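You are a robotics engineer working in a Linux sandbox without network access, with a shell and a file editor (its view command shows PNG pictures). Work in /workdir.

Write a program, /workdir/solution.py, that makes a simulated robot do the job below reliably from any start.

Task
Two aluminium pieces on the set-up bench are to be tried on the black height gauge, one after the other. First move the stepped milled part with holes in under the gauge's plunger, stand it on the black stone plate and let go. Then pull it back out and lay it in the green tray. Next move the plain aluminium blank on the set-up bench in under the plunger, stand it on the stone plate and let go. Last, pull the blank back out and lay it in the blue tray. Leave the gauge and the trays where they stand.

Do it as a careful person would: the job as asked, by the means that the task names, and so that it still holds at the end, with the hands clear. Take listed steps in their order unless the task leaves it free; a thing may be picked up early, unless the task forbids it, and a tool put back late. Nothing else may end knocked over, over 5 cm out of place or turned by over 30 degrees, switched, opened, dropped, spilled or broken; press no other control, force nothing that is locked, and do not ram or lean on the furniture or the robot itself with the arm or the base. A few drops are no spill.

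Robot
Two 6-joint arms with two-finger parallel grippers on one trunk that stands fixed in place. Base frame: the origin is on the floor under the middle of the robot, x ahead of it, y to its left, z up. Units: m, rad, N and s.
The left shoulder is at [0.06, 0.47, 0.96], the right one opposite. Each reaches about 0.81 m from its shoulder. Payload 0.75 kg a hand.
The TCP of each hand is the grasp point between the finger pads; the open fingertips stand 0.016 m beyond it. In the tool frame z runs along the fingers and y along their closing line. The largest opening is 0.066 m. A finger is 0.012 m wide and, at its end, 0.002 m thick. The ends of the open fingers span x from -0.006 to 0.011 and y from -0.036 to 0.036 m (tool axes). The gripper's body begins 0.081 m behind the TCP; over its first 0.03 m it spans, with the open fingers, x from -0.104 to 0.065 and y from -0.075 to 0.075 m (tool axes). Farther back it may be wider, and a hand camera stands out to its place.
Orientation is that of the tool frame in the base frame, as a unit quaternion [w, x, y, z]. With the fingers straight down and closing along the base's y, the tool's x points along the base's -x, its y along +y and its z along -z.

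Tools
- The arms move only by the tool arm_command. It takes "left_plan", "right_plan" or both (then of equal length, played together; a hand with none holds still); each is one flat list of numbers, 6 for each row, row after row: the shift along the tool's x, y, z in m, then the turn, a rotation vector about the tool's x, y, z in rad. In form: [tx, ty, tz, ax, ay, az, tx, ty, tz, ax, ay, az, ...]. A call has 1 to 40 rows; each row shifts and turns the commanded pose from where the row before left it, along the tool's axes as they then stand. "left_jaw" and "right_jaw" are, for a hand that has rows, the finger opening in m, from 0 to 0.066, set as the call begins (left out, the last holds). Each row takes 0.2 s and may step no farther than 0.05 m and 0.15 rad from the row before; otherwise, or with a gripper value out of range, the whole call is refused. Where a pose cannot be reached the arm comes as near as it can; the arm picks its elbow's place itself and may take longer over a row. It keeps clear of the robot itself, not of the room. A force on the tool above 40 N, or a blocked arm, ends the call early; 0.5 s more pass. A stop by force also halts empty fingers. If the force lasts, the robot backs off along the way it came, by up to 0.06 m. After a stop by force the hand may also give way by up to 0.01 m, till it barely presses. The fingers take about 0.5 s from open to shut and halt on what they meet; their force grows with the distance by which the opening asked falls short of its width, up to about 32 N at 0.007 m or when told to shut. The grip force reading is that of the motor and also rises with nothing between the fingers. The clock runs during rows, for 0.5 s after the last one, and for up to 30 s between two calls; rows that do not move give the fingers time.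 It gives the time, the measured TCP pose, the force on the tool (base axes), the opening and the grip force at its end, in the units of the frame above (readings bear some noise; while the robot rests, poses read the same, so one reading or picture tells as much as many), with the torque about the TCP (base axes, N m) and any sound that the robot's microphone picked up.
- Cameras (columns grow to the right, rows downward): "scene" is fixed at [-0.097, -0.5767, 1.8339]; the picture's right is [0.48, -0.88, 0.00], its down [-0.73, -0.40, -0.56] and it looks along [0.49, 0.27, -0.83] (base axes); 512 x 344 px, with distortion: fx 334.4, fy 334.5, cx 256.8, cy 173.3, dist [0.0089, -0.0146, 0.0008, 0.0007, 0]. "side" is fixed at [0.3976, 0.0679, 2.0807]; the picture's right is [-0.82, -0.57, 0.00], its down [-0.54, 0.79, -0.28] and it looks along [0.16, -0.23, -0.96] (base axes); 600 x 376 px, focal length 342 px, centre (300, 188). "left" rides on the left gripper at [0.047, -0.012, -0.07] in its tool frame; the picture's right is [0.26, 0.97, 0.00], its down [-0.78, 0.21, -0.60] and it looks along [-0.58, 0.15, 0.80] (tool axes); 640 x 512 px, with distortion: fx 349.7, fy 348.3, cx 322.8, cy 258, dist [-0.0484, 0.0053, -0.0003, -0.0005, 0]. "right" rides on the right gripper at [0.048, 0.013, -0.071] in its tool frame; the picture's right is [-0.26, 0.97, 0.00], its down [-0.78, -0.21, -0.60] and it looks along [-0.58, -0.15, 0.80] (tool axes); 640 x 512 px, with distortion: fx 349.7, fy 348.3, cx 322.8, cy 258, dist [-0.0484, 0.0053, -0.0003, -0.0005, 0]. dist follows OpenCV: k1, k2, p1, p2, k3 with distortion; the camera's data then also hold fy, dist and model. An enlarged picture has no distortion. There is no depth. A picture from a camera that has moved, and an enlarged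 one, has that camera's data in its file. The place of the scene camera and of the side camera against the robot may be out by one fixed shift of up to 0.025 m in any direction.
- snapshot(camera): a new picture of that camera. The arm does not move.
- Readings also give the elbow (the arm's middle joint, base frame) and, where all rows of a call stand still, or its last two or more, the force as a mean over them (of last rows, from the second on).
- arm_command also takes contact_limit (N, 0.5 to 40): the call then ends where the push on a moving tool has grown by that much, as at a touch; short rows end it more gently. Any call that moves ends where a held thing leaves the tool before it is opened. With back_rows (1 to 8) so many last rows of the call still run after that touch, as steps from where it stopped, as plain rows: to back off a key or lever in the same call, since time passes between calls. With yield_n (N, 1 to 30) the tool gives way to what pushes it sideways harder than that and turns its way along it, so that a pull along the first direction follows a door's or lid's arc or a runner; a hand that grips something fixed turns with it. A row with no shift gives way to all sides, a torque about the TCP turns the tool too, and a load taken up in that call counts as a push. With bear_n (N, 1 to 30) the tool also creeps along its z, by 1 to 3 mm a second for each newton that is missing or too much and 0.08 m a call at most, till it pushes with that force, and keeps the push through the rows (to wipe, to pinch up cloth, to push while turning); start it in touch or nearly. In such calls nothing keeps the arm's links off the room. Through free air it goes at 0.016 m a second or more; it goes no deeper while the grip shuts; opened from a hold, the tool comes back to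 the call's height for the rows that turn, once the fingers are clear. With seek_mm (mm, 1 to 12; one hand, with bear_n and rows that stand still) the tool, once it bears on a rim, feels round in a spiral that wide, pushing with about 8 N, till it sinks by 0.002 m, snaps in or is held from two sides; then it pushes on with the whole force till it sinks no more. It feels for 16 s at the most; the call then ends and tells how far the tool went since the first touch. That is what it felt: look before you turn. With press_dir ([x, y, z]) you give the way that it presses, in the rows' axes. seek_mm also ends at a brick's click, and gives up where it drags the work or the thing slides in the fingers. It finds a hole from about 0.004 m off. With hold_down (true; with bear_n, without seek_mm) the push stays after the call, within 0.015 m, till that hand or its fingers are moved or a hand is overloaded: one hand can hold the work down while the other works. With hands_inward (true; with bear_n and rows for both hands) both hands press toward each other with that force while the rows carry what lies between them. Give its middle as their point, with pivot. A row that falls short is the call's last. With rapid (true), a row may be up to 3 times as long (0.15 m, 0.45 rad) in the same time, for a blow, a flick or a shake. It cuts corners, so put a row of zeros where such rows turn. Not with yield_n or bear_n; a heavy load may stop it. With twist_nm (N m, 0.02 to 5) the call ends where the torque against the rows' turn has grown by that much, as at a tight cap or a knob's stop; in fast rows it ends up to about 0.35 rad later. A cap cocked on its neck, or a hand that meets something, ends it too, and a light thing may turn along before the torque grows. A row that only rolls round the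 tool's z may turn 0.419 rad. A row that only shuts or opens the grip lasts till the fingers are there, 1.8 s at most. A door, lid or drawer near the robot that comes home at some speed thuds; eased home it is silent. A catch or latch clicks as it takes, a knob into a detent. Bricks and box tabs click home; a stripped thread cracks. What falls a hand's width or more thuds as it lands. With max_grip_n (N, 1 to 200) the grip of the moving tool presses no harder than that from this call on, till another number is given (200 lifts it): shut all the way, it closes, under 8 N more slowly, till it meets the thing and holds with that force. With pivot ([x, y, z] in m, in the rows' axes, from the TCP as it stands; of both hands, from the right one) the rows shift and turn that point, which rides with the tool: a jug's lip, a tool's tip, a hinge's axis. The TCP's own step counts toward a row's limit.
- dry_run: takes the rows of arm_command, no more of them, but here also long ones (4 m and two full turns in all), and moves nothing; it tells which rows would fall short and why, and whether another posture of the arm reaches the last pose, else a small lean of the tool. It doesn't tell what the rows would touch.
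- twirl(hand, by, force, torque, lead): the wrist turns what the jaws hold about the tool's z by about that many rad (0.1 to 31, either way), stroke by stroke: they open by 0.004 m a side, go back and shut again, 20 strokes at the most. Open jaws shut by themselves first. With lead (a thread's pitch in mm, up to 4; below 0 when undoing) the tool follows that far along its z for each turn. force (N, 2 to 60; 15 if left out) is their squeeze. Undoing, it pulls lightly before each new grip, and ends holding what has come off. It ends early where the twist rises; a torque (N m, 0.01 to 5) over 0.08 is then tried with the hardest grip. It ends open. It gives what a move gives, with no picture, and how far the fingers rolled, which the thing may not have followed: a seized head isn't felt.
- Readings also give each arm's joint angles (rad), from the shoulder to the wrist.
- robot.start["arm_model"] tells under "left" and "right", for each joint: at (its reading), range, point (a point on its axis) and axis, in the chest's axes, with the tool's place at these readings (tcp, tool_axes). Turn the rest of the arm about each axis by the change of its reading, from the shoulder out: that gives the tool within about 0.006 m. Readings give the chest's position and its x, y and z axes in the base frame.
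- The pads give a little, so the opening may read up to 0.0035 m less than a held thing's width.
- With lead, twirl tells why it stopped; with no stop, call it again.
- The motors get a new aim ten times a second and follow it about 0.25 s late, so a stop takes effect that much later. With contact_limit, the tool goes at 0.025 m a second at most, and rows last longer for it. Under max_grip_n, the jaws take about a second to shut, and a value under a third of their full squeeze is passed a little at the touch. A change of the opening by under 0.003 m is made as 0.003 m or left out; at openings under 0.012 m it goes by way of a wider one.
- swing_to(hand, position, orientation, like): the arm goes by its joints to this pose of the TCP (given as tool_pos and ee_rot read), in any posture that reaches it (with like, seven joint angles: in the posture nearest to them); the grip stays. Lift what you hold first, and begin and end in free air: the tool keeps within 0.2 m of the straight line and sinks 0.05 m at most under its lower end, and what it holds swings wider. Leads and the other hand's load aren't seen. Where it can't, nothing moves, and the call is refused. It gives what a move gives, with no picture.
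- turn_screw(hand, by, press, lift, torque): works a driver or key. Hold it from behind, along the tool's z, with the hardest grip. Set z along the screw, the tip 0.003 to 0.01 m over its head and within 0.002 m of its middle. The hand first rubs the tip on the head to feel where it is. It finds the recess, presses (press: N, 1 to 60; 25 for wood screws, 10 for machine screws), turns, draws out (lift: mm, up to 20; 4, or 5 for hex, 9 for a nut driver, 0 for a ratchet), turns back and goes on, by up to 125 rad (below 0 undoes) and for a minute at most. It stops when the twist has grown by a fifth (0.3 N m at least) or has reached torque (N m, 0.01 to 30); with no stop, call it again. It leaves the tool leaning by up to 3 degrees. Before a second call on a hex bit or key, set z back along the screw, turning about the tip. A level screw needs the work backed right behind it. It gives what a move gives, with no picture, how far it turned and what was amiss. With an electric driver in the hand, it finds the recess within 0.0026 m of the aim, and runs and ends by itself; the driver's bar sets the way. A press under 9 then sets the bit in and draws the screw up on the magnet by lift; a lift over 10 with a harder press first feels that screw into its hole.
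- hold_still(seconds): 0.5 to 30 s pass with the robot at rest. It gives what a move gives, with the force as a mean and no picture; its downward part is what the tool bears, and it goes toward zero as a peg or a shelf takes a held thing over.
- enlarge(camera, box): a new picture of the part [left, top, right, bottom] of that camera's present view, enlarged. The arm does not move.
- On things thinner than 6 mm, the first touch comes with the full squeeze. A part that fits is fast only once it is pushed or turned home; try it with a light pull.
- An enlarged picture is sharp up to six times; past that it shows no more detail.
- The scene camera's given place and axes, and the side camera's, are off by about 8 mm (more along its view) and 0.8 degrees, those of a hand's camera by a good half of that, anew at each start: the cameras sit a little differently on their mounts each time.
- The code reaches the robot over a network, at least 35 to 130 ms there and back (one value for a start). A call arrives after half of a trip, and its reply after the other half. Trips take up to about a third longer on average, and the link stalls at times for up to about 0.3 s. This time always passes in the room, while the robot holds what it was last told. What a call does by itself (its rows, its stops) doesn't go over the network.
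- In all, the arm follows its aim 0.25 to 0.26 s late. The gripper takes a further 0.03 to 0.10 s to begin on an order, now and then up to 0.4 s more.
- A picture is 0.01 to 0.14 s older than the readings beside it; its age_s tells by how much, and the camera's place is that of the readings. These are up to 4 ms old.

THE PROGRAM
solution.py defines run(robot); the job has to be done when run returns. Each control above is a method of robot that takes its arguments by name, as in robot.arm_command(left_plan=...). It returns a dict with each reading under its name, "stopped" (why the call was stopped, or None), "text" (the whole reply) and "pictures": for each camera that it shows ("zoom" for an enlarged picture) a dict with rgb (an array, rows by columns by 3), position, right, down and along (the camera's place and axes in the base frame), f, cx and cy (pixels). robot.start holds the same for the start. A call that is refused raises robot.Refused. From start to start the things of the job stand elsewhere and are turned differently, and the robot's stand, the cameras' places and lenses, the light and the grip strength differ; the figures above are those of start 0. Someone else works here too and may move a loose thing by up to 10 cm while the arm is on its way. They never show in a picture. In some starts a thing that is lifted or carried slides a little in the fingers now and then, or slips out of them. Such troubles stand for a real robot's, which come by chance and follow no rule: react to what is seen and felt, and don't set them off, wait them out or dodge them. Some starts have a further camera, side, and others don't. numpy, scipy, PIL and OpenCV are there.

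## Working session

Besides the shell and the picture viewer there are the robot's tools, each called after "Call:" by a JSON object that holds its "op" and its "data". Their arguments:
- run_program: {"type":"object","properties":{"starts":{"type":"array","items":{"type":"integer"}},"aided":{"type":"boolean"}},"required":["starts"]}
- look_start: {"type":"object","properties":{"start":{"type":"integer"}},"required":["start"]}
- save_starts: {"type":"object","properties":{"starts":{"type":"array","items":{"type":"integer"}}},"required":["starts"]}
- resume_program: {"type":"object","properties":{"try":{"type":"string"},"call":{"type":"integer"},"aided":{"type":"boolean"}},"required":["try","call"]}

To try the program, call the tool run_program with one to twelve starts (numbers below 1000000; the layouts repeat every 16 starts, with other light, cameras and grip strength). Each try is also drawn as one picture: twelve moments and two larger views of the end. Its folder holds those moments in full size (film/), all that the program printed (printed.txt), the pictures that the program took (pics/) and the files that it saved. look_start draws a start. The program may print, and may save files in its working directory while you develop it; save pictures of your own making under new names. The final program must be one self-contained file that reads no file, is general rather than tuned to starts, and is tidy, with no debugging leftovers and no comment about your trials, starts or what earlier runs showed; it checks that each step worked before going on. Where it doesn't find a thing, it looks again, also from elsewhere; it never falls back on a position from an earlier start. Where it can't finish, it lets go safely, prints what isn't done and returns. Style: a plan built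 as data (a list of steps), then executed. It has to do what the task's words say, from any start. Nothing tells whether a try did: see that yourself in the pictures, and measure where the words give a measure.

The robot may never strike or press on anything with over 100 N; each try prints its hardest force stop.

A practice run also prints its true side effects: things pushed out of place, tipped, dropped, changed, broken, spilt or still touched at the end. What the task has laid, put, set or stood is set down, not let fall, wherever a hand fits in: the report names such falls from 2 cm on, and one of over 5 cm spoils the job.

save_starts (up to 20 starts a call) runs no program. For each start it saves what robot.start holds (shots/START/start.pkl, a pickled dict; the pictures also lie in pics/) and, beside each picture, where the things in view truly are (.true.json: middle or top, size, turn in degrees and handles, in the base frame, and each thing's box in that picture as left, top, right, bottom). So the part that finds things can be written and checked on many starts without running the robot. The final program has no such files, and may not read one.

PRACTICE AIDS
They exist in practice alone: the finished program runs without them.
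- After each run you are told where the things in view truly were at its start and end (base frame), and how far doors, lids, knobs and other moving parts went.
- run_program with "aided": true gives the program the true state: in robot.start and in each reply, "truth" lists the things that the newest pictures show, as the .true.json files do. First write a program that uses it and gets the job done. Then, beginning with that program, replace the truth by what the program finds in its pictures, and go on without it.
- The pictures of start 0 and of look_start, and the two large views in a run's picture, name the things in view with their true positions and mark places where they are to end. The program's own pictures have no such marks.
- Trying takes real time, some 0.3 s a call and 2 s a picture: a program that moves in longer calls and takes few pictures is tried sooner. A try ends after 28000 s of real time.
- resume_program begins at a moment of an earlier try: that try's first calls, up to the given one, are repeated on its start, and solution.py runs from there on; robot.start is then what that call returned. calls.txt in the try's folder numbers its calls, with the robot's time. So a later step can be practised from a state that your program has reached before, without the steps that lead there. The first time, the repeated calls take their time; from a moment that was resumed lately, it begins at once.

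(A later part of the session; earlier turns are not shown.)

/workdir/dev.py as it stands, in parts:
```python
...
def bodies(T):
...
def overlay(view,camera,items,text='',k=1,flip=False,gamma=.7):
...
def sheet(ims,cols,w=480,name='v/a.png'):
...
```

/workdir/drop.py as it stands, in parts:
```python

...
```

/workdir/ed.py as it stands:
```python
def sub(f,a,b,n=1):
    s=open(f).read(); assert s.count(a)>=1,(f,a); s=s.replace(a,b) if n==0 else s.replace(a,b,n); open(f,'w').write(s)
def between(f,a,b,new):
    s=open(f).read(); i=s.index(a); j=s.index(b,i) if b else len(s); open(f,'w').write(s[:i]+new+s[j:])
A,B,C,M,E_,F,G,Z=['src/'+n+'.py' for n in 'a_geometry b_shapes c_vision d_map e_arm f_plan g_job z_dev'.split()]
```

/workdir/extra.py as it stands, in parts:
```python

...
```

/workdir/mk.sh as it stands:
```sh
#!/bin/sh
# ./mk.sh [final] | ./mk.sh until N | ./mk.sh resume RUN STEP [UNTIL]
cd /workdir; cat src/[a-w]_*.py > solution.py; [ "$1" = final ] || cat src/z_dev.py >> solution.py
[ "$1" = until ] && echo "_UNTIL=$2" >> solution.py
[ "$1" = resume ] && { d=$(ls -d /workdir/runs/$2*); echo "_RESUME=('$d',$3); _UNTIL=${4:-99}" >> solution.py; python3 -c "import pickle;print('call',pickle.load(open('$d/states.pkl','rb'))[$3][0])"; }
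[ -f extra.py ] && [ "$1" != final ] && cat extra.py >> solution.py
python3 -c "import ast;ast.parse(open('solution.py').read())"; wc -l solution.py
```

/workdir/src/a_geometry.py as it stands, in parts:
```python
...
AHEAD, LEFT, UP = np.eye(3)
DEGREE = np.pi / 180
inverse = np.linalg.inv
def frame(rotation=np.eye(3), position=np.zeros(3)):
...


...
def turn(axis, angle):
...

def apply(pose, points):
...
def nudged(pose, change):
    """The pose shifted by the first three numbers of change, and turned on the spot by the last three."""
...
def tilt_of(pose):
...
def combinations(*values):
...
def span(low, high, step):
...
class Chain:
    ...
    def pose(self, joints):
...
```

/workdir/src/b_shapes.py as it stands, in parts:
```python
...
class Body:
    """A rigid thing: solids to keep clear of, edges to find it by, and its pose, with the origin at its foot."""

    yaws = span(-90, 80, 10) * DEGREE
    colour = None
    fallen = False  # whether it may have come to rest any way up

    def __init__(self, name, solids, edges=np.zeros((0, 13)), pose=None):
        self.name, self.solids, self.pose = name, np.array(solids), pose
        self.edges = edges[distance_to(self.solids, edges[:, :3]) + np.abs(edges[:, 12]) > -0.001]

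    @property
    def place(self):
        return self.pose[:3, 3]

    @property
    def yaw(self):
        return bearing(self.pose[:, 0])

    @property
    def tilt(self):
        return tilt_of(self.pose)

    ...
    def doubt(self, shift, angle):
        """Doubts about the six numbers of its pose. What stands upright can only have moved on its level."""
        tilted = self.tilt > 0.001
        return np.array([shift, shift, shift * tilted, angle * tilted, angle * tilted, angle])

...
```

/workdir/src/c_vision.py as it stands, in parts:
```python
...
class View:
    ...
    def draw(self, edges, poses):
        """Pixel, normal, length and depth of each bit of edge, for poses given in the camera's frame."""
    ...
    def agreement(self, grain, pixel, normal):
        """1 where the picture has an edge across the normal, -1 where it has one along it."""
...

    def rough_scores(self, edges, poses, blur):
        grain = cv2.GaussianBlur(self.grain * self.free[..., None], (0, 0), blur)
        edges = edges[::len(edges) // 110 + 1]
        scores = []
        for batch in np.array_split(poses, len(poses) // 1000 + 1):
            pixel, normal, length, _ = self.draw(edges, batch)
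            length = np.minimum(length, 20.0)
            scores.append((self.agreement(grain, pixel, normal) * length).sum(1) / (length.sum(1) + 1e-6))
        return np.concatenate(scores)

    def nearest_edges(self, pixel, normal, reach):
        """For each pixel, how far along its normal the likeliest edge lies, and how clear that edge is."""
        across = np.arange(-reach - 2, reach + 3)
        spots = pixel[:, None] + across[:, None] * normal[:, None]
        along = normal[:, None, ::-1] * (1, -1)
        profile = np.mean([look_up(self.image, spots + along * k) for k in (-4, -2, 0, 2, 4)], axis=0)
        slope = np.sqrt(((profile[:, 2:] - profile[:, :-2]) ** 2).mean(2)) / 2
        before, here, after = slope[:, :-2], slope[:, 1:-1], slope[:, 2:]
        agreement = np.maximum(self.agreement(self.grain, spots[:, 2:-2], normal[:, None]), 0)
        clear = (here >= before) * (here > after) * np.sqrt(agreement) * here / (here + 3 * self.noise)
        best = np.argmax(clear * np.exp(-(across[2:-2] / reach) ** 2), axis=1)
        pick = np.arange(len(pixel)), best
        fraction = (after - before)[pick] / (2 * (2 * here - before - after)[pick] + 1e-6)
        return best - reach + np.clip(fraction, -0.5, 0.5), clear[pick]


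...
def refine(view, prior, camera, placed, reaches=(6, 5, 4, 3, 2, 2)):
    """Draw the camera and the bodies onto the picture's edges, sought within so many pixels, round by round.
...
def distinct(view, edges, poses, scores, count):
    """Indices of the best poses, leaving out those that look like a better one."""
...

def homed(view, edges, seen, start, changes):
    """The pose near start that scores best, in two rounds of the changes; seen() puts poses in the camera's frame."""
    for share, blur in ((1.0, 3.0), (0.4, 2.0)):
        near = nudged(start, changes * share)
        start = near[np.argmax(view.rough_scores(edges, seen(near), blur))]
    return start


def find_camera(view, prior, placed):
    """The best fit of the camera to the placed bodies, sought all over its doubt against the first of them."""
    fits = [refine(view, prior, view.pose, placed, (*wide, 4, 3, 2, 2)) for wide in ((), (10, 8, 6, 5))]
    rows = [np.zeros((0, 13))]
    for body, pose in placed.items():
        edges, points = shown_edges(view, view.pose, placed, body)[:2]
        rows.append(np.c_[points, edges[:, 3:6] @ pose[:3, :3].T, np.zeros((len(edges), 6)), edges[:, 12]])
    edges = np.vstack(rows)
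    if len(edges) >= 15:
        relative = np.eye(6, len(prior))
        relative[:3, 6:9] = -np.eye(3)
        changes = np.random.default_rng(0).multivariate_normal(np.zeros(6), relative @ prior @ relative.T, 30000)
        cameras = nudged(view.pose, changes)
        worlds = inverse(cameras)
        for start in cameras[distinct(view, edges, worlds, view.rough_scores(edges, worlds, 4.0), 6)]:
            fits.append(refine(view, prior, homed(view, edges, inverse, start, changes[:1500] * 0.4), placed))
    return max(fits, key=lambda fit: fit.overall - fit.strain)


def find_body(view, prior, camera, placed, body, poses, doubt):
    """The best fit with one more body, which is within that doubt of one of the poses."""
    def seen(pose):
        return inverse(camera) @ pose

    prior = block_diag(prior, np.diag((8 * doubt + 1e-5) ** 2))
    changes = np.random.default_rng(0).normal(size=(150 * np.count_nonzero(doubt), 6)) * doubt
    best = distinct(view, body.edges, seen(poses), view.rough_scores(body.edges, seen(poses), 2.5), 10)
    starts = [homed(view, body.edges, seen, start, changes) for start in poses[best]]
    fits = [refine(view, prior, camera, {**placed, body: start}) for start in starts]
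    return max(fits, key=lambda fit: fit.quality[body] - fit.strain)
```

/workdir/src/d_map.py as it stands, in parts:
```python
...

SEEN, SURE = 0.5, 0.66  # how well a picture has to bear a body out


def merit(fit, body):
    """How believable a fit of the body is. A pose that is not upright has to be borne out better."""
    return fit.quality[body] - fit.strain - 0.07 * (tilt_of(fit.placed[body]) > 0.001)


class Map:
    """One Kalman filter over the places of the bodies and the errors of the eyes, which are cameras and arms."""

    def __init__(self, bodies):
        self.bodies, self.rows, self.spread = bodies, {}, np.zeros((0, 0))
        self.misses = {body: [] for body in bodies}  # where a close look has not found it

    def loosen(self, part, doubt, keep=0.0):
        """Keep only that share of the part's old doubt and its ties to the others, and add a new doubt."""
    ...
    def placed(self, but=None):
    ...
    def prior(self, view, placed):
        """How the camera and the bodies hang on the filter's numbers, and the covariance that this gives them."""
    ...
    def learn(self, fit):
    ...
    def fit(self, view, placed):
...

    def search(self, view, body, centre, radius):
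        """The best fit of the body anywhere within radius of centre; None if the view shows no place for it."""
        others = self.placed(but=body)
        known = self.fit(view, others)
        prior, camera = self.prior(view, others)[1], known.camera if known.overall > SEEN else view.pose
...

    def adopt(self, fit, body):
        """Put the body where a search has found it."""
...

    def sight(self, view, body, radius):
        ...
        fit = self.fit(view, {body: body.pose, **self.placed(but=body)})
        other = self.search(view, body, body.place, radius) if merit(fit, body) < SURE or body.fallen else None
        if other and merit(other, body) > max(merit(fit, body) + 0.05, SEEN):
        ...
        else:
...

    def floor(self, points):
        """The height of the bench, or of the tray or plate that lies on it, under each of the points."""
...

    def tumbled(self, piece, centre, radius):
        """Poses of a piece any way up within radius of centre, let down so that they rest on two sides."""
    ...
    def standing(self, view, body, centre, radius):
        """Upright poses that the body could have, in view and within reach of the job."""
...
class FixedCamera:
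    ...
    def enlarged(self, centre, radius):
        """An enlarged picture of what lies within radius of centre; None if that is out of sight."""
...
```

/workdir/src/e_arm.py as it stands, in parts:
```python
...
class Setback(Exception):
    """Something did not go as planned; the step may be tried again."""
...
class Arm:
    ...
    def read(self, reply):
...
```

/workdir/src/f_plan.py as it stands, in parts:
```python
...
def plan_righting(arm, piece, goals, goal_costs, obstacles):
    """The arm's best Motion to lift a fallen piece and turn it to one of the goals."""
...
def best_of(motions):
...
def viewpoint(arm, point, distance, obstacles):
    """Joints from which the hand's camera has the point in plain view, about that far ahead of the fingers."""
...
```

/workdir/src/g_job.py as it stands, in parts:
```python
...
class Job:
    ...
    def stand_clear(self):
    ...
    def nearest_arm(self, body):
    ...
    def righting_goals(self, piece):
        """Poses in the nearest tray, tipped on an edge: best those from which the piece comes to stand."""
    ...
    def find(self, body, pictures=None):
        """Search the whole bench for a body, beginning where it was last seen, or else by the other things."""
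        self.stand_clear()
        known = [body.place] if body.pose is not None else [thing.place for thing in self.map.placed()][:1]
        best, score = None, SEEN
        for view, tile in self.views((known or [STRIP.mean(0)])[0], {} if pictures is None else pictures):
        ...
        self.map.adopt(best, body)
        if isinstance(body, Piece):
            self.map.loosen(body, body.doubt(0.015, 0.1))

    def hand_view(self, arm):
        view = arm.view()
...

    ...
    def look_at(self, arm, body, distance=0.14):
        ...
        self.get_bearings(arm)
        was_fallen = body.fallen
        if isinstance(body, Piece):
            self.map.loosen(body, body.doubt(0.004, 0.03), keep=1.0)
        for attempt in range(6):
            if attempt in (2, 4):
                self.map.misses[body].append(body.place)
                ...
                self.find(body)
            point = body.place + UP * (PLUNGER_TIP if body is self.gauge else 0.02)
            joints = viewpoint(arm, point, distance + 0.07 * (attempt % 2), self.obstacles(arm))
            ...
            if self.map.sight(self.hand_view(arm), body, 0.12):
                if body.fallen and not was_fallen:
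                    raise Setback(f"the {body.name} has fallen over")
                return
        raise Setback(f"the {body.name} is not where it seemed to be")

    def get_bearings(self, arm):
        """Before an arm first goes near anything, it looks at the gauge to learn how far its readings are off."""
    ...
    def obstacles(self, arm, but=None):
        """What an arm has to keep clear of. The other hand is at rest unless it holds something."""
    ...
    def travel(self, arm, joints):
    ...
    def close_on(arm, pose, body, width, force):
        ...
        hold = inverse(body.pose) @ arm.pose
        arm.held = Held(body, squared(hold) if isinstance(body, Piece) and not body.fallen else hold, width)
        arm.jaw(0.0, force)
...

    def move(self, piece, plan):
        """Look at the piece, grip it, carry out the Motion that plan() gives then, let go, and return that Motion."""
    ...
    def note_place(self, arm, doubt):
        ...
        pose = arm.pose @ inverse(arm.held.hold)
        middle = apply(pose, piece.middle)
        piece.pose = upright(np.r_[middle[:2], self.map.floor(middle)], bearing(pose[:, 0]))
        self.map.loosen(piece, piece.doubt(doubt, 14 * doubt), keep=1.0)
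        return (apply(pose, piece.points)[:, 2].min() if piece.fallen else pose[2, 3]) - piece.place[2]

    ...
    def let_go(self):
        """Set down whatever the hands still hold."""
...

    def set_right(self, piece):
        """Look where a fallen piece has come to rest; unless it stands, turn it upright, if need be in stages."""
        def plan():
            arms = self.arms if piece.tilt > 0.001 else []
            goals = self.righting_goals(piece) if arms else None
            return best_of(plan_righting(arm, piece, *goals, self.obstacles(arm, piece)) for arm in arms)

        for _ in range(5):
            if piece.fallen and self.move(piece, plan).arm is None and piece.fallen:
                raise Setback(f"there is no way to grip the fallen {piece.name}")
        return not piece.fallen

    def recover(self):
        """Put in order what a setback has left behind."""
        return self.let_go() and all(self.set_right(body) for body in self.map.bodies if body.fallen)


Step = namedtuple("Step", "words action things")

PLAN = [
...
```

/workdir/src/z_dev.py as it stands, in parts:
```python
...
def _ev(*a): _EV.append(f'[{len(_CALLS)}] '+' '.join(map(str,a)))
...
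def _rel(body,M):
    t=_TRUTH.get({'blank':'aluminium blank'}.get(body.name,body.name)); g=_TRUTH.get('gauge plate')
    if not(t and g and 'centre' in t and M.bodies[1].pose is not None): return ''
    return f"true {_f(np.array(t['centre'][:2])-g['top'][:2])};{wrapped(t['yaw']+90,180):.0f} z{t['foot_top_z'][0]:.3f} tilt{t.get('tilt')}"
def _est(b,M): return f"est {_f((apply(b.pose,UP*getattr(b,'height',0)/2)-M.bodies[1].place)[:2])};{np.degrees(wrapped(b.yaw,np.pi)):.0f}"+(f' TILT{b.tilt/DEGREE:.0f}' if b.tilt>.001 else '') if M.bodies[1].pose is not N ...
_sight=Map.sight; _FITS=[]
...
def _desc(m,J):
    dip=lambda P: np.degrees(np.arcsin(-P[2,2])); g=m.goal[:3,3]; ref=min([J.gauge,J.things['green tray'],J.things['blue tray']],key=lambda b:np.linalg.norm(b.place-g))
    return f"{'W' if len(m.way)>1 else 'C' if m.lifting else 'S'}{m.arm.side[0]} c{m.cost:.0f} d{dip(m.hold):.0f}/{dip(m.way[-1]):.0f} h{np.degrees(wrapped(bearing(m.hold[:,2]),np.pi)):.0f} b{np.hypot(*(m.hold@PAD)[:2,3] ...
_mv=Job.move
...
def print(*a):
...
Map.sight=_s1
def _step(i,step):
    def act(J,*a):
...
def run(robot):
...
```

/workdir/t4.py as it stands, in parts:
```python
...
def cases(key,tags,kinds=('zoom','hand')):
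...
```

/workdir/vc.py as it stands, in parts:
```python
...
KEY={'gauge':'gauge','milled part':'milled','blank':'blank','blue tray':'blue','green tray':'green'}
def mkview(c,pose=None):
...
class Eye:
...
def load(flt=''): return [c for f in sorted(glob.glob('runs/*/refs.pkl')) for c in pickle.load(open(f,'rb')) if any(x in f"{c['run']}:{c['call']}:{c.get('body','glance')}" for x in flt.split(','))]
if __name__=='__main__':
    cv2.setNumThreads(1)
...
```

View /workdir/v/a.png

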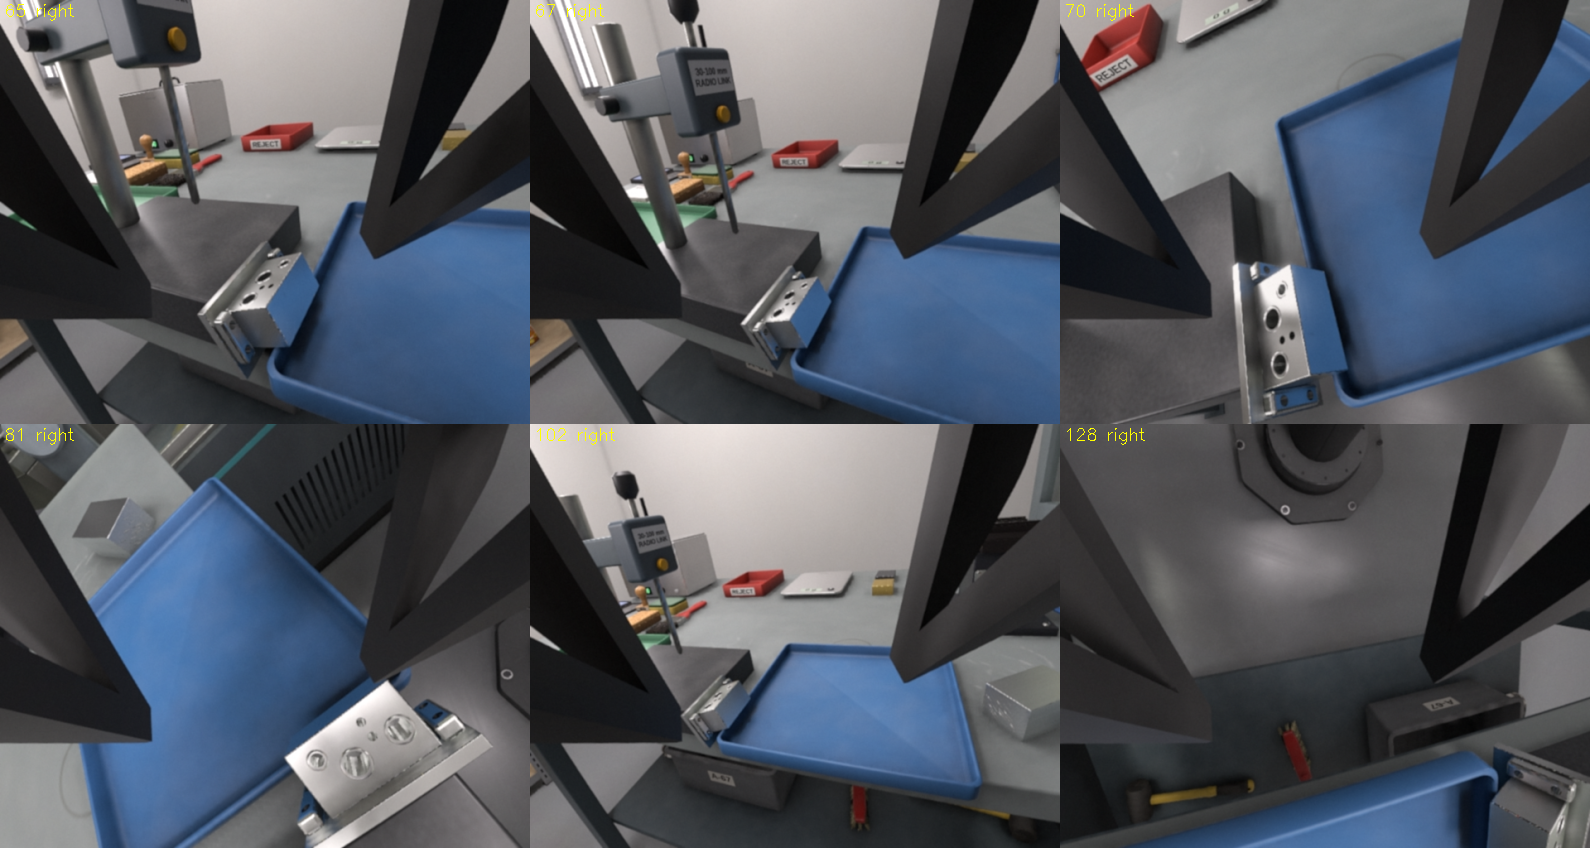

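```bash
cd /workdir && sed -n 1,45p vc.py | cut -c1-260
```

```text
# offline vision cases: vc.py ref RUN.. (make references) | vc.py test [filter]
exec(open('dev.py').read())
import os,multiprocessing as mp
KEY={'gauge':'gauge','milled part':'milled','blank':'blank','blue tray':'blue','green tray':'green'}
def mkview(c,pose=None):
    v=View(c['pic'],None,c['pose'] if pose is None else pose,.625); tool=c['pose']@inverse(c['mount'])
    keep=v.pose; v.pose=c['pose']
    for s in(1,-1): v.cover(apply(tool,finger_corners(c['gap'],s)))
    if c['held']: v.cover(apply(tool@inverse(c['held'][1]),bodies({})[KEY[c['held'][0]]].points),8)
    v.pose=keep; v.screens={hand_body(n.split()[0],KNOB_WIDTH,p):p for n,p in c['screens']}; return v
def refs(run):
    st,calls=pickle.load(open(run+'/calls.pkl','rb')); cases=pickle.load(open(run+'/cases.pkl','rb')); T=truth_poses(st.get('truth')); out=[]; by={c['call']:c for c in cases}; tilt={}
    for i,(n,k,r) in enumerate(calls,1):
        T=truth_poses(r.get('truth'),dict(T))
        for t in r.get('truth') or []: tilt[t['name']]=t.get('tilt',0)
        if i in by and n=='snapshot':
            c=dict(by[i],pic=r['pictures'][k['camera']],T=T,run=run[5:]); tgt=c.get('body','gauge')
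            if KEY[tgt] not in T or tilt.get({'blank':'aluminium blank'}.get(tgt,tgt),0)>2: continue
            B=bodies(T); placed={B[KEY[n]]:T[KEY[n]] for n in [tgt]+[n for n in c['placed'] if n!=tgt] if KEY[n] in T and not(c['held'] and c['held'][0]==n)}
            shift=T['gauge'][:3,3]-c['placed']['gauge'][:3,3]; starts=[shifted(c['pose'],shift)]
            if 'after' in c: starts.append(shifted(c['after'][0],T[KEY[tgt]][:3,3]-c['after'][1][:3,3]))
            prior=np.diag(np.r_[[.008]*3,[.025]*3,[5e-4,5e-4,1e-5,1e-5,1e-5,5e-3]*len(placed)]**2)
            fs=[find_camera(mkview(c,s),prior,placed) for s in starts]; f=max(fs,key=lambda f:f.overall+f.quality[B[KEY[tgt]]])
            c.update(ref=f.camera,refq=(f.overall,f.quality[B[KEY[tgt]]])); out.append(c)
    pickle.dump(out,open(run+'/refs.pkl','wb')); return run,len(out)
def relerr(c,cam,pose,name):
    # error of the body's middle and yaw as the camera sees them, in world axes
    T=c['T'][KEY[name]]; p=UP*(.07 if name=='gauge' else .02); est=c['ref']@inverse(cam)@pose
    return (apply(est,p)-apply(T,p))*1e3,np.degrees(wrapped(bearing(est[:,0])-bearing(T[:,0]),np.pi))
class Eye:
    def __init__(s,p): s.pose=p
    def slopes(s): return np.eye(6)
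    def adjust(s,ch): s.pose=nudged(s.pose,ch)
def test(c):
    if c.get('seed'):
        g=np.random.default_rng(c['seed']*1000+c['call']); d=g.multivariate_normal(np.zeros(len(c['prior'])),c['prior'])*.7; c=dict(c); k=(len(d)-6)//len(c['placed'])
        c['placed']={n:nudged(p,np.r_[x[:2],0,0,0,x[-1]]) for (n,p),x in zip(c['placed'].items(),d[6:].reshape(-1,k))}; c['pose']=nudged(c['pose'],d[:6])
    B=bodies({KEY[n]:p for n,p in c['placed'].items()}); M=Map([B[KEY[n]] for n in c['placed']]); v=mkview(c); v.eye=Eye(c['pose']); M.loosen(v.eye,np.zeros(6))
    for b in M.bodies: M.loosen(b,np.zeros(DOF))
    idx=np.r_[:6].tolist()+[6+DOF*i+k for i in range(len(M.bodies)) for k in((0,1,2) if DOF==3 else (0,1,5))]
    if len(c['prior'])==len(M.spread): idx=np.arange(len(M.spread))
    M.spread[np.ix_(idx,idx)]=c['prior']; name=c.get('body','gauge'); b=B[KEY[name]]; t=time.time(); F=[]; l=M.learn; M.learn=lambda f:(F.append(f),l(f))
    if 'body' in c: ok=M.sight(v,b,c['radius'])
    else:
        f=M.fit(v,{b:b.pose}); ok=f.overall-f.strain>SURE
```

```bash
cd /workdir && cat > vg.py <<'EOF'
# fallen-piece cases: vg.py ref RUN.. | vg.py test [filter] | vg.py show filter
src=open('vc.py').read(); exec(src[:src.index("if __name__")])
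TN={'blank':'aluminium blank','milled part':'milled part'}
def setup(c):
    B=bodies({KEY[n]:p for n,p in c['placed'].items()}); M=Map([B[KEY[n]] for n in c['placed']]); v=mkview(c); v.eye=Eye(c['pose']); M.loosen(v.eye,np.zeros(6))
    for b in M.bodies: M.loosen(b,np.zeros(6))
    M.spread[:]=c['prior']; return M,v,B[KEY[c['body']]]
def fref(run):
    st,calls=pickle.load(open(run+'/calls.pkl','rb')); out=[]; last={t['name']:t for t in st['truth'] if 'centre' in t or 'plate' in t['name']}; groups={}
    by={c['call']:c for c in pickle.load(open(run+'/cases.pkl','rb'))}
    for i,(n,k,r) in enumerate(calls,1):
        now={t['name']:t for t in r.get('truth') or []}; last.update(now); c=by.get(i)
        if c and n=='snapshot' and c.get('body') in TN and last[TN[c['body']]].get('tilt',0)%178>3:
            t=last[TN[c['body']]]; groups.setdefault((t['name'],t['tilt'],tuple(t['centre'])),[]).append(dict(c,pic=r['pictures'][k['camera']],run=run[5:],centre=np.array(t['centre'])-last['gauge plate']['top']+UP*.04,t=t))
    for key,cs in groups.items():
        t=cs[0]['t']; a,b=combinations(span(0,355,5)*DEGREE,span(0,175,5)*DEGREE); Rs=turn(UP,a)@turn(AHEAD,t['tilt']*DEGREE)@turn(UP,b); tot=0; S=[]
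        for c in cs:
            M,v,p=setup(c); others=M.placed(but=p); f=M.fit(v,others); g=f.placed[[b for b in others if b.name=='gauge'][0]]
            P=frame(Rs,g[:3,3]+c['centre'])@frame(position=-UP*p.height/2); S.append((M,v,p,f,P)); tot=tot+v.rough_scores(p.edges,inverse(f.camera)@P,3.0)
        best=None
        for j in np.argsort(-tot)[:12]:
            fs=[refine(v,block_diag(M.prior(v,f.placed)[1],np.diag(np.repeat([.004,.06],3)**2)),f.camera,{**f.placed,p:P[j]}) for M,v,p,f,P in S]
            q=sum(f.quality[s[2]] for f,s in zip(fs,S))
            if not best or q>best[0]: best=q,j,fs
        for c,f,s in zip(cs,best[2],S): c.update(ref=inverse(f.camera)@f.placed[s[2]],refq=f.quality[s[2]],sure=s[3].overall); out.append(c)
        print(run,key,[(c['call'],round(c['refq'],2)) for c in cs],flush=True)
    pickle.dump(out,open(run+'/frefs.pkl','wb'))
def perr(p,a,b):
    e=[]
    for k in ([np.eye(3),turn(UP,np.pi)]+[turn(AHEAD,np.pi),turn(LEFT,np.pi)]*(p.name=='blank')):
        m=frame(position=UP*p.height/2); e.append(np.linalg.norm(apply(a@m@frame(k)@inverse(m),p.points)-apply(b,p.points),axis=1).max())
    return min(e)*1e3
def load_cases(flt=''): return [c for f in sorted(glob.glob('runs/*/frefs.pkl')) for c in pickle.load(open(f,'rb')) if flt in f"{c['run']} {c['call']} {c['body']}"]
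def ftest(c):
    M,v,p=setup(c); p.fallen=True; t=time.time(); true=v.pose@c['ref']; g=np.random.default_rng(c['call'])
    f=M.search(v,p,apply(true,p.middle)+np.r_[g.normal(size=2)*.025,0],.12)
    return (merit(f,p),perr(p,inverse(f.camera)@f.placed[p],c['ref']),time.time()-t,overlay(v,f.camera,f.placed,f"{c['call']} {merit(f,p):.2f}",k=2,flip=True)) if f else (0,999,0,None)
if __name__=='__main__':
    if sys.argv[1]=='ref':
        with mp.Pool(2) as P: P.map(fref,[d for r in sys.argv[2:] for d in glob.glob(f'runs/{r}*')])
    else:
        cs=load_cases(*sys.argv[2:3])
        if sys.argv[1]=='show':
            ims=[]
            for c in cs:
                if len(sys.argv)<4 or str(c['call']) in sys.argv[3:]:
                    M,v,p=setup(c); ims.append(overlay(v,v.pose,{p:v.pose@c['ref']},f"{c['call']} {c['refq']:.2f}",k=2,flip=True))
            sheet(ims[:12],min(len(ims),4),400); sys.exit()
        with mp.Pool(2) as P: rs=P.map(ftest,cs)
        for c,r in zip(cs,rs): print(f"{c['run'][:3]}/{c['call']}{c['body'][0]} ref{c['refq']-.07:.2f} got{r[0]:.2f} e{r[1]:.0f}".replace('0.','.'),end=' | ')
        print('\nright',sum(r[1]<8 and r[0]>SEEN for r in rs),'wrong',sum(r[1]>=8 and r[0]>SEEN for r in rs),'of',len(cs),'t%.0f'%np.mean([r[2] for r in rs]))
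        bad=[r[3] for r in rs if r[1]>=8 and r[0]>SEEN]
        if bad: sheet(bad[:12],min(len(bad),4),400)
EOF
./mk.sh >/dev/null; python3 vg.py ref 031 && python3 vg.py show 031 65 67 70 72 77 81 102 128
```

```text
runs/031_start53 ('milled part', 67, (0.519, -0.117, 0.88)) [(65, np.float64(0.64)), (67, np.float64(0.62)), (70, np.float64(0.74)), (72, np.float64(0.52)), (75, np.float64(0.76)), (77, np.float64(0.69)), (81, np.float64(0.72)), (83, np.float64(0.66)), (87, np.float64(0.6)), (89, np.float64(0.61)), (91, np.float64(0.57)), (93, np.float64(0.57)), (97, np.float64(0.47)), (100, np.float64(0.54)), (102, np.float64(0.47)), (105, np.float64(0.0)), (107, np.float64(0.26)), (110, np.float64(0.19)), (112, np.float64(0.17)), (116, np.float64(0.0)), (118, np.float64(0.47)), (120, np.float64(0.49)), (123, np.float64(0.0)), (125, np.float64(0.51)), (128, np.float64(0.24)), (130, np.float64(0.24)), (133, np.float64(0.0)), (135, np.float64(0.51)), (137, np.float64(0.49)), (140, np.float64(0.39)), (142, np.float64(0.49))]
```

View /workdir/v/a.png

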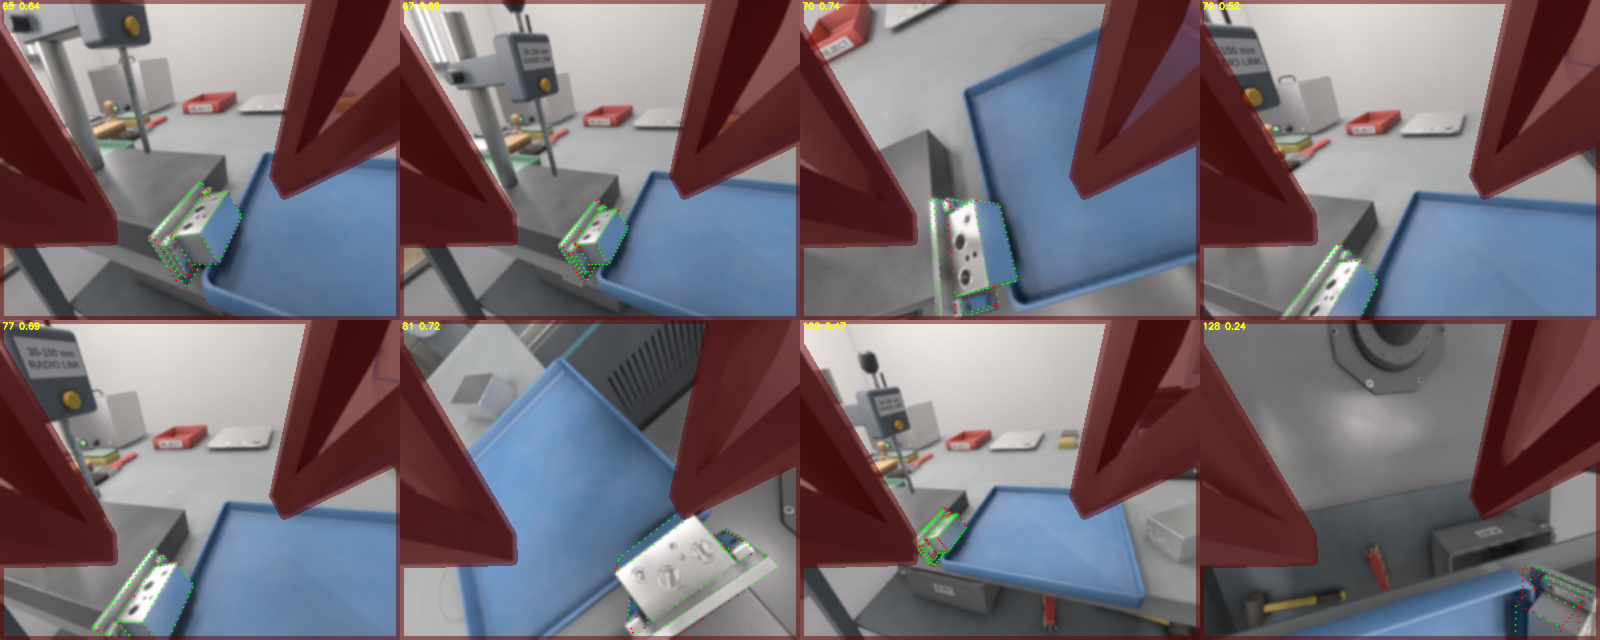

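```bash
cd /workdir && python3 vg.py test
```

```text
031/65m ref.57 got.53 e117 | 031/67m ref.55 got.53 e129 | 031/70m ref.67 got.54 e121 | 031/72m ref.45 got.59 e128 | 031/75m ref.69 got.54 e110 | 031/77m ref.62 got.60 e127 | 031/81m ref.65 got.66 e26 | 031/83m ref.59 got.52 e103 | 031/87m ref.53 got.56 e115 | 031/89m ref.54 got.51 e136 | 031/91m ref.50 got.53 e132 | 031/93m ref.50 got.52 e144 | 031/97m ref.40 got.65 e13 | 031/100m ref.47 got.40 e117 | 031/102m ref.40 got.46 e177 | 031/105m ref-.07 got.46 e165 | 031/107m ref.19 got.60 e200 | 031/110m ref.12 got.53 e190 | 031/112m ref.10 got.55 e147 | 031/116m ref-.07 got.37 e234 | 031/118m ref.40 got.37 e105 | 031/120m ref.42 got.51 e149 | 031/123m ref-.07 got.45 e114 | 031/125m ref.44 got.52 e179 | 031/128m ref.17 got.61 e169 | 031/130m ref.17 got.54 e152 | 031/133m ref-.07 got.43 e176 | 031/135m ref.44 got.46 e166 | 031/137m ref.42 got.47 e201 | 031/140m ref.32 got.57 e127 | 031/142m ref.42 got.68 e226 | 
right 0 wrong 22 of 31 t10
```

View /workdir/v/a.png

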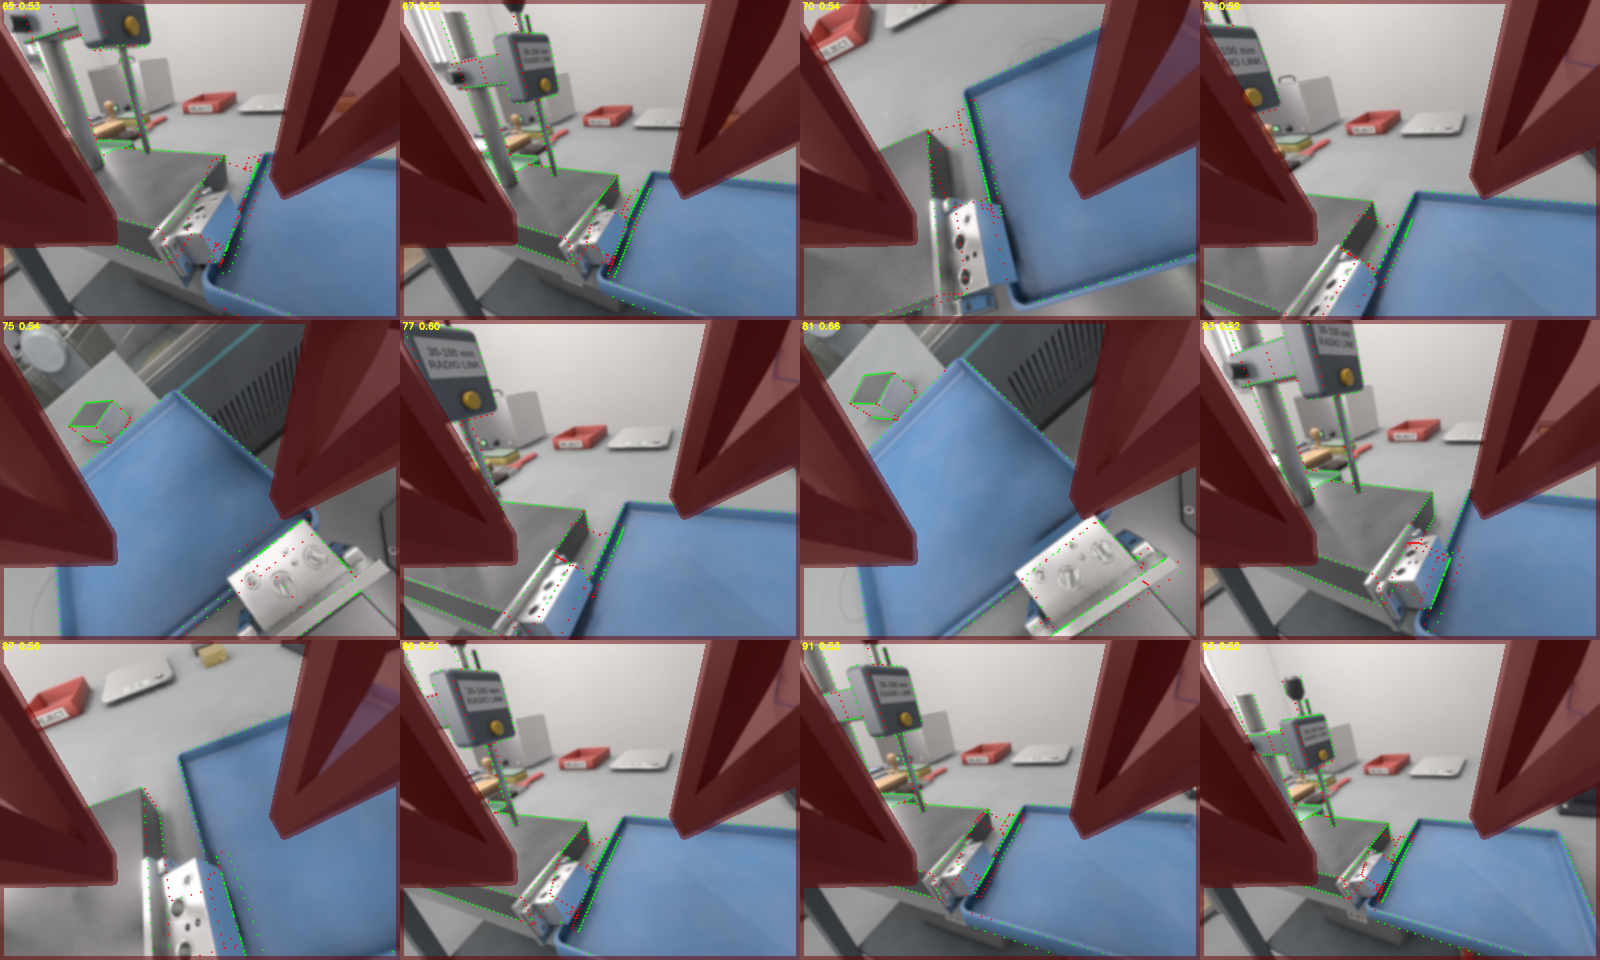

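```bash
cd /workdir && cat > vh.py <<'EOF'
src=open('vg.py').read(); exec(src[:src.rindex("if __name__")])
cs=[c for c in load_cases('031') if c['call'] in(65,67,70,77)]
def parts(v,edges,poses,blur):
    grain=cv2.GaussianBlur(v.grain*v.free[...,None],(0,0),blur); edges=edges[::len(edges)//110+1]; K=(edges[:,3:6]!=0).astype(np.float32); A=[];W=[]
    for b in np.array_split(poses,len(poses)//1000+1):
        px,n,l,_=v.draw(edges,b); l=np.minimum(l,20); A.append((v.agreement(grain,px,n)*l)@K); W.append(l@K)
    return np.vstack(A),np.vstack(W)
S=[]
for c in cs:
    M,v,p=setup(c); f=M.fit(v,M.placed(but=p)); S.append((M,v,p,f.camera,f.camera@c['ref']))
M,v,p,cam,true=S[0]; P=M.tumbled(p,apply(true,p.middle)+[.013,.02,0],.1); print(len(P))
e=np.minimum(*[np.linalg.norm(apply(P@frame(k),p.points[::9])-apply(true,p.points[::9]),axis=2).mean(1) for k in(np.eye(3),turn(UP,np.pi))])*1e3; print('nearest',np.sort(e)[:8])
good=e<8; tot={}
for c,(M,v,p,cam,true) in zip(cs,S):
    for blur in(2.5,4):
        A,W=parts(v,p.edges,inverse(cam)@P,blur); m=A/(W+10)
        for name,s in dict(plain=A.sum(1)/(W.sum(1)+1e-6),mean=m.mean(1),mix=m.mean(1)+m.min(1),med=np.median(m,1)+m.min(1)).items():
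            tot[name,blur]=tot.get((name,blur),0)+s; print(name,blur,(s>s[good].max()).sum(),end=' | ')
    print(c['call'])
print({k:int((s>s[good].max()).sum()) for k,s in tot.items()})
EOF
python3 vh.py
```

```text
685529
nearest [5.2 6.  6.1 6.5 6.7 6.7 6.8 7. ]
plain 2.5 431 | mean 2.5 0 | mix 2.5 1 | med 2.5 0 | plain 4 482 | mean 4 1 | mix 4 1 | med 4 4 | 65
plain 2.5 995 | mean 2.5 35 | mix 2.5 135 | med 2.5 264 | plain 4 1246 | mean 4 89 | mix 4 313 | med 4 1114 | 67
plain 2.5 53 | mean 2.5 2 | mix 2.5 5 | med 2.5 5 | plain 4 103 | mean 4 27 | mix 4 24 | med 4 65 | 70
plain 2.5 1629 | mean 2.5 1833 | mix 2.5 2920 | med 2.5 13201 | plain 4 2070 | mean 4 2615 | mix 4 4726 | med 4 27640 | 77
{('plain', 2.5): 219, ('mean', 2.5): 8, ('mix', 2.5): 3, ('med', 2.5): 14, ('plain', 4): 332, ('mean', 4): 24, ('mix', 4): 4, ('med', 4): 122}
```

```bash
cd /workdir && python3 - <<'EOF'
from ed import *
between(C,'    def rough_scores(','    def nearest_edges(','''    def rough_scores(self, edges, poses, blur, balanced=False):
        """How well the edges lie along the picture's, for each pose. Balanced, those along each axis count alike."""
        grain = cv2.GaussianBlur(self.grain * self.free[..., None], (0, 0), blur)
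        edges = edges[::len(edges) // 110 + 1]
        groups = (edges[:, 3:6] != 0 if balanced else np.ones((len(edges), 1))).astype(np.float32)
        scores = []
        for batch in np.array_split(poses, len(poses) // 1000 + 1):
            pixel, normal, length, _ = self.draw(edges, batch)
            length = np.minimum(length, 20.0)
            scores.append((self.agreement(grain, pixel, normal) * length @ groups / (length @ groups + 10)).mean(1))
        return np.concatenate(scores)

''')
between(C,'def homed(','def find_camera(','''def homed(scores, start, changes):
    """The pose near start that does best by scores(poses, blur), in two rounds of the changes."""
    for share, blur in ((1.0, 3.0), (0.4, 2.0)):
        near = nudged(start, changes * share)
        start = near[np.argmax(scores(near, blur))]
    return start


''')
sub(C,'''    fits = [refine(view, prior, view.pose, placed, (*wide, 4, 3, 2, 2)) for wide''','''    def scores(cameras, blur):
        return view.rough_scores(edges, inverse(cameras), blur)

    fits = [refine(view, prior, view.pose, placed, (*wide, 4, 3, 2, 2)) for wide''')
sub(C,'''        worlds = inverse(cameras)
        for start in cameras[distinct(view, edges, worlds, view.rough_scores(edges, worlds, 4.0), 6)]:
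            fits.append(refine(view, prior, homed(view, edges, inverse, start, changes[:1500] * 0.4), placed))
''','''        for start in cameras[distinct(view, edges, inverse(cameras), scores(cameras, 4.0), 6)]:
            fits.append(refine(view, prior, homed(scores, start, changes[:1500] * 0.4), placed))
''')
between(C,'def find_body(',None,'''def find_body(looks, placed, body, poses, doubt):
    """Likely places of one more body, within that doubt of one of the poses; for each, a fit to each of the looks.

    A look is a view, the prior for it and the placed bodies, and the pose of its camera.
    """
    def scores(guesses, blur):
        return sum(view.rough_scores(body.edges, inverse(camera) @ guesses, blur, len(looks) > 1)
                   for view, _, camera in looks)

    spread = np.diag((8 * doubt + 1e-5) ** 2)
    changes = np.random.default_rng(0).normal(size=(150 * np.count_nonzero(doubt), 6)) * doubt
    best = distinct(looks[-1][0], body.edges, inverse(looks[-1][2]) @ poses, scores(poses, 2.5), 10)
    return [[refine(view, block_diag(prior, spread), camera, {**placed, body: start}) for view, prior, camera in looks]
            for start in (homed(scores, start, changes) for start in poses[best])]
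''')
between(M,'    def search(','    def adopt(','''    def look(self, view, body):
        """A view made ready for seeking the body: its camera is fitted to the other bodies."""
        others = self.placed(but=body)
        known = self.fit(view, others)
        return view, self.prior(view, others)[1], known.camera if known.overall > SEEN else view.pose

    def search(self, view, body, centre, radius):
        """The best fit of the body, upright within radius of centre; None if the view shows no place for it."""
        poses = self.standing(view, body, centre, radius)
        found = find_body([self.look(view, body)], self.placed(but=body), body, poses, LEVEL_STEP) if len(poses) else []
        return max((fits[0] for fits in found), key=lambda fit: merit(fit, body), default=None)

    def search_fallen(self, looks, piece, radius):
        """Adopt the pose of a piece, any way up, that all the looks bear out best; say whether there is one."""
        def belief(fits):
            return np.mean([merit(fit, piece) for fit in fits]) - 0.07 * (tilt_of(fits[0].placed[piece]) > 0.001)

        guesses = ((self.standing(looks[-1][0], piece, piece.place, radius), LEVEL_STEP),
                   (self.tumbled(piece, piece.place, radius), np.repeat([0.003, 0.09], 3)))
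        found = [fits for poses, step in guesses if len(poses)
                 for fits in find_body(looks, self.placed(but=piece), piece, poses, step)]
        best = max(found, key=belief)
        if belief(best) > 0.3:
            self.adopt(best[-1], piece)
        return belief(best) > 0.3

''')
between(M,'def merit(','class Map','''def merit(fit, body):
    """How believable a fit of the body is."""
    return fit.quality[body] - fit.strain


''')
sub(M,"bear a body out\n","bear a body out\nLEVEL_STEP = np.array([0.003, 0.003, 0.0, 0.0, 0.0, 0.06])  # about how far the nearest upright guess is off\n")
between(M,'        other = self.search(view, body, body.place, radius) if merit','    def floor(','''        if merit(fit, body) < SURE and not body.is_tilted:
            other = self.search(view, body, body.place, radius)
            if other and merit(other, body) > max(merit(fit, body) + 0.05, SEEN):
                self.adopt(other, body)
                return True
        if merit(fit, body) > SEEN:
            self.learn(fit)
        return merit(fit, body) > SEEN

''')
sub(B,'''    @property
    def tilt(self):
        return tilt_of(self.pose)
''','''    @property
    def is_tilted(self):
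        return tilt_of(self.pose) > 0.001
''')
sub(B,"        tilted = self.tilt > 0.001\n        return np.array([shift, shift, shift * tilted, angle * tilted, angle * tilted, angle])","        return np.repeat([shift, angle], 3) * (1 if self.is_tilted else np.array([1, 1, 0, 0, 0, 1]))")
sub(B,"fallen = False  # whether it may have come to rest any way up","fallen = False  # whether it has been let fall and not seen since")
between(G,'        was_fallen = body.fallen\n','        if isinstance(body, Piece):\n            self.map.loosen(body, body.doubt(0.004','')
between(G,'            if attempt in (2, 4):','            point = body.place','''            if attempt == 2 and isinstance(body, Piece):
                self.find_fallen(body)
                if body.is_tilted:
                    raise Setback(f"the {body.name} has fallen over")
            elif attempt in (2, 4):
                self.find(body)
''')
sub(G,'''                if body.fallen and not was_fallen:
                    raise Setback(f"the {body.name} has fallen over")
''','')
sub(G,'''        self.stand_clear()
        known = [body.place] if body.pose is not None else''','''        self.stand_clear()
        self.map.misses[body] += [] if body.pose is None else [body.place]
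        known = [body.place] if body.pose is not None else''')
sub(G,'''    def hand_view(self, arm):''','''    def find_fallen(self, piece):
        """Find a piece that may lie any way up near its place, by what all the cameras show of it together."""
        self.stand_clear()
        pictures = {camera: camera.enlarged(piece.place, 0.14) for camera in self.cameras}
        looks = [self.map.look(camera.view(picture), piece) for camera, picture in pictures.items() if picture]
        arm = self.nearest_arm(piece)
        for arm, distance in ((self.other(arm), 0.22), (arm, 0.22), (arm, 0.15)):
            joints = viewpoint(arm, piece.place + UP * 0.02, distance, self.obstacles(arm))
            if joints is not None:
                self.get_bearings(arm)
                self.travel(arm, joints)
                looks.append(self.map.look(self.hand_view(arm), piece))
        if not (looks and self.map.search_fallen(looks, piece, 0.1)):
            self.find(piece)
        piece.fallen = False

    def hand_view(self, arm):''')
sub(G,"isinstance(body, Piece) and not body.fallen else hold","isinstance(body, Piece) and not body.is_tilted else hold")
sub(G,'''        middle = apply(pose, piece.middle)
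        piece.pose''','''        middle = apply(pose, piece.middle)
        piece.fallen |= piece.is_tilted
        piece.pose''')
between(G,'    def set_right(','\n\nStep = ','''    def set_right(self, piece):
        """Find where a fallen piece has come to rest; unless it stands, turn it upright, if need be in stages."""
        def plan():
            goals = self.righting_goals(piece)
            return best_of(plan_righting(arm, piece, *goals, self.obstacles(arm, piece)) for arm in self.arms)

        for _ in range(4):
            if piece.fallen:
                self.find_fallen(piece)
            if not piece.is_tilted:
                return True
            if self.move(piece, plan).arm is None:
                raise Setback(f"there is no way to grip the fallen {piece.name}")
        return False

    def recover(self):
        """Put in order what a setback has left behind."""
        return self.let_go() and all(self.set_right(body) for body in self.map.placed() if isinstance(body, Piece))
''')
sub(Z,"(f' TILT{b.tilt/DEGREE:.0f}' if b.tilt>.001 else '')","(f' TILT{tilt_of(b.pose)/DEGREE:.0f}' if b.is_tilted else '')")
sub(Z,"if J.things['blank'].fallen or J.things['milled part'].fallen else","if J.things['blank'].is_tilted or J.things['milled part'].is_tilted else")
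sub(Z,"def _step(i,step):",'''_sf=Map.search_fallen; _FALLS=[]; _CHEAT=False
def _sf1(M,looks,piece,radius):
    t=_TRUTH.get({'blank':'aluminium blank'}.get(piece.name,piece.name)); old=Map.tumbled; centre=t and np.array(t['centre'])-_TRUTH['gauge plate']['top']+UP*.04+M.bodies[1].place
    _FALLS.append(dict(call=len(_CALLS),name=piece.name,guess=piece.pose,placed={b.name:p for b,p in M.placed().items()},t=t,centre=centre,
        looks=[({k:x for k,x in v.__dict__.items() if k not in('eye','screens')},v.eye.__dict__.get('name',v.eye.__dict__.get('side')),pr,cam) for v,pr,cam in looks]))
    _pk.dump(_FALLS,open('falls.pkl','wb'))
    if _CHEAT:
        a,b=combinations(span(0,355,5)*DEGREE,span(0,175,5)*DEGREE)
        Map.tumbled=lambda *x: frame(turn(UP,a)@turn(AHEAD,t['tilt']*DEGREE)@turn(UP,b),centre)@frame(position=-UP*piece.height/2)
    ok=_sf(M,looks,piece,radius); Map.tumbled=old; _ev('FALLEN',ok,len(looks),_est(piece,M),_rel(piece,M)); return ok
Map.search_fallen=_sf1
def _step(i,step):''')
EOF
(cat drop.py; echo "_CHEAT=True; _DROPS=[(-45,-72,0),(-30,-80,45),(-20,-84,80),(-30,-70,20),(-40,-120,10)]") > extra.py; ./mk.sh resume 028_start53 3
```

```text
call 39
1916 solution.py
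```

Call:
{"op": "resume_program", "data": {"try": "028_start53", "call": 39, "aided": true}}

```text
start 53: the program ran to its end; ended at 1370 s after 484 calls; force stops 0; side effects: none; picture: runs/032_start53/film.png
truly, at the start (base frame, m): milled part middle [0.559, -0.3, 0.873], turned -180.0 degrees; gauge plate top [0.569, -0.025, 0.89], turned -90.0 degrees; green parts tray top [0.599, 0.262, 0.854], turned -88.0 degrees; aluminium blank middle [0.597, -0.447, 0.87], turned 35.0 degrees; blue blank tray top [0.589, -0.25, 0.854], turned -90.0 degrees; gauge plunger middle [0.569, -0.025, 1.081], slid to -0.0 (shut 0.0, open 0.07); gauge data button middle [0.569, -0.043, 1.044], slid to -0.0 (shut 0.0, open 0.002); height gauge middle [0.569, 0.01, 0.995], turned -90.0 degrees; blue blank tray middle [0.589, -0.25, 0.861], turned -90.0 degrees; green parts tray middle [0.599, 0.262, 0.861], turned -88.0 degrees
truly, at the end (base frame, m): milled part middle [0.522, -0.066, 0.909], turned 121.0 degrees; gauge plate top [0.569, -0.025, 0.89], turned -90.0 degrees; green parts tray top [0.599, 0.262, 0.854], turned -88.0 degrees; aluminium blank middle [0.597, -0.447, 0.87], turned 35.0 degrees; blue blank tray top [0.59, -0.255, 0.854], turned -89.0 degrees; gauge data button middle [0.569, -0.043, 1.044], slid to -0.0 (shut 0.0, open 0.002); gauge plunger middle [0.569, -0.025, 1.081], slid to -0.0 (shut 0.0, open 0.07); height gauge middle [0.569, 0.01, 0.995], turned -90.0 degrees; blue blank tray middle [0.59, -0.255, 0.861], turned -89.0 degrees; green parts tray middle [0.599, 0.262, 0.861], turned -88.0 degrees
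truly, parts that move: gauge plunger slides from 0 (shut) to 70 (open) mm: -0 at the start, -0 to -0 on the way, -0 at the end; gauge data button slides from 0 (shut) to 2 (open) mm: -0 at the start, -0 to -0 on the way, -0 at the end; bench vise right jaw slides from 0 (shut) to 6 (open) mm: 0 at the start, 0 to 0 on the way, 0 at the end; bench vise left jaw slides from 0 (shut) to 6 (open) mm: 0 at the start, 0 to 0 on the way, 0 at the end; parts scale tare button slides from 0 (shut) to 2 (open) mm: -0 at the start, -0 to -0 on the way, -0 at the end; bench vise lever turns from -35 (shut) to 35 (open) degrees: 35 at the start, 35 to 35 on the way, 35 at the end
Setback: DROPPED
Setback: DROPPED
Setback: DROPPED
Setback: DROPPED
Setback: DROPPED
```

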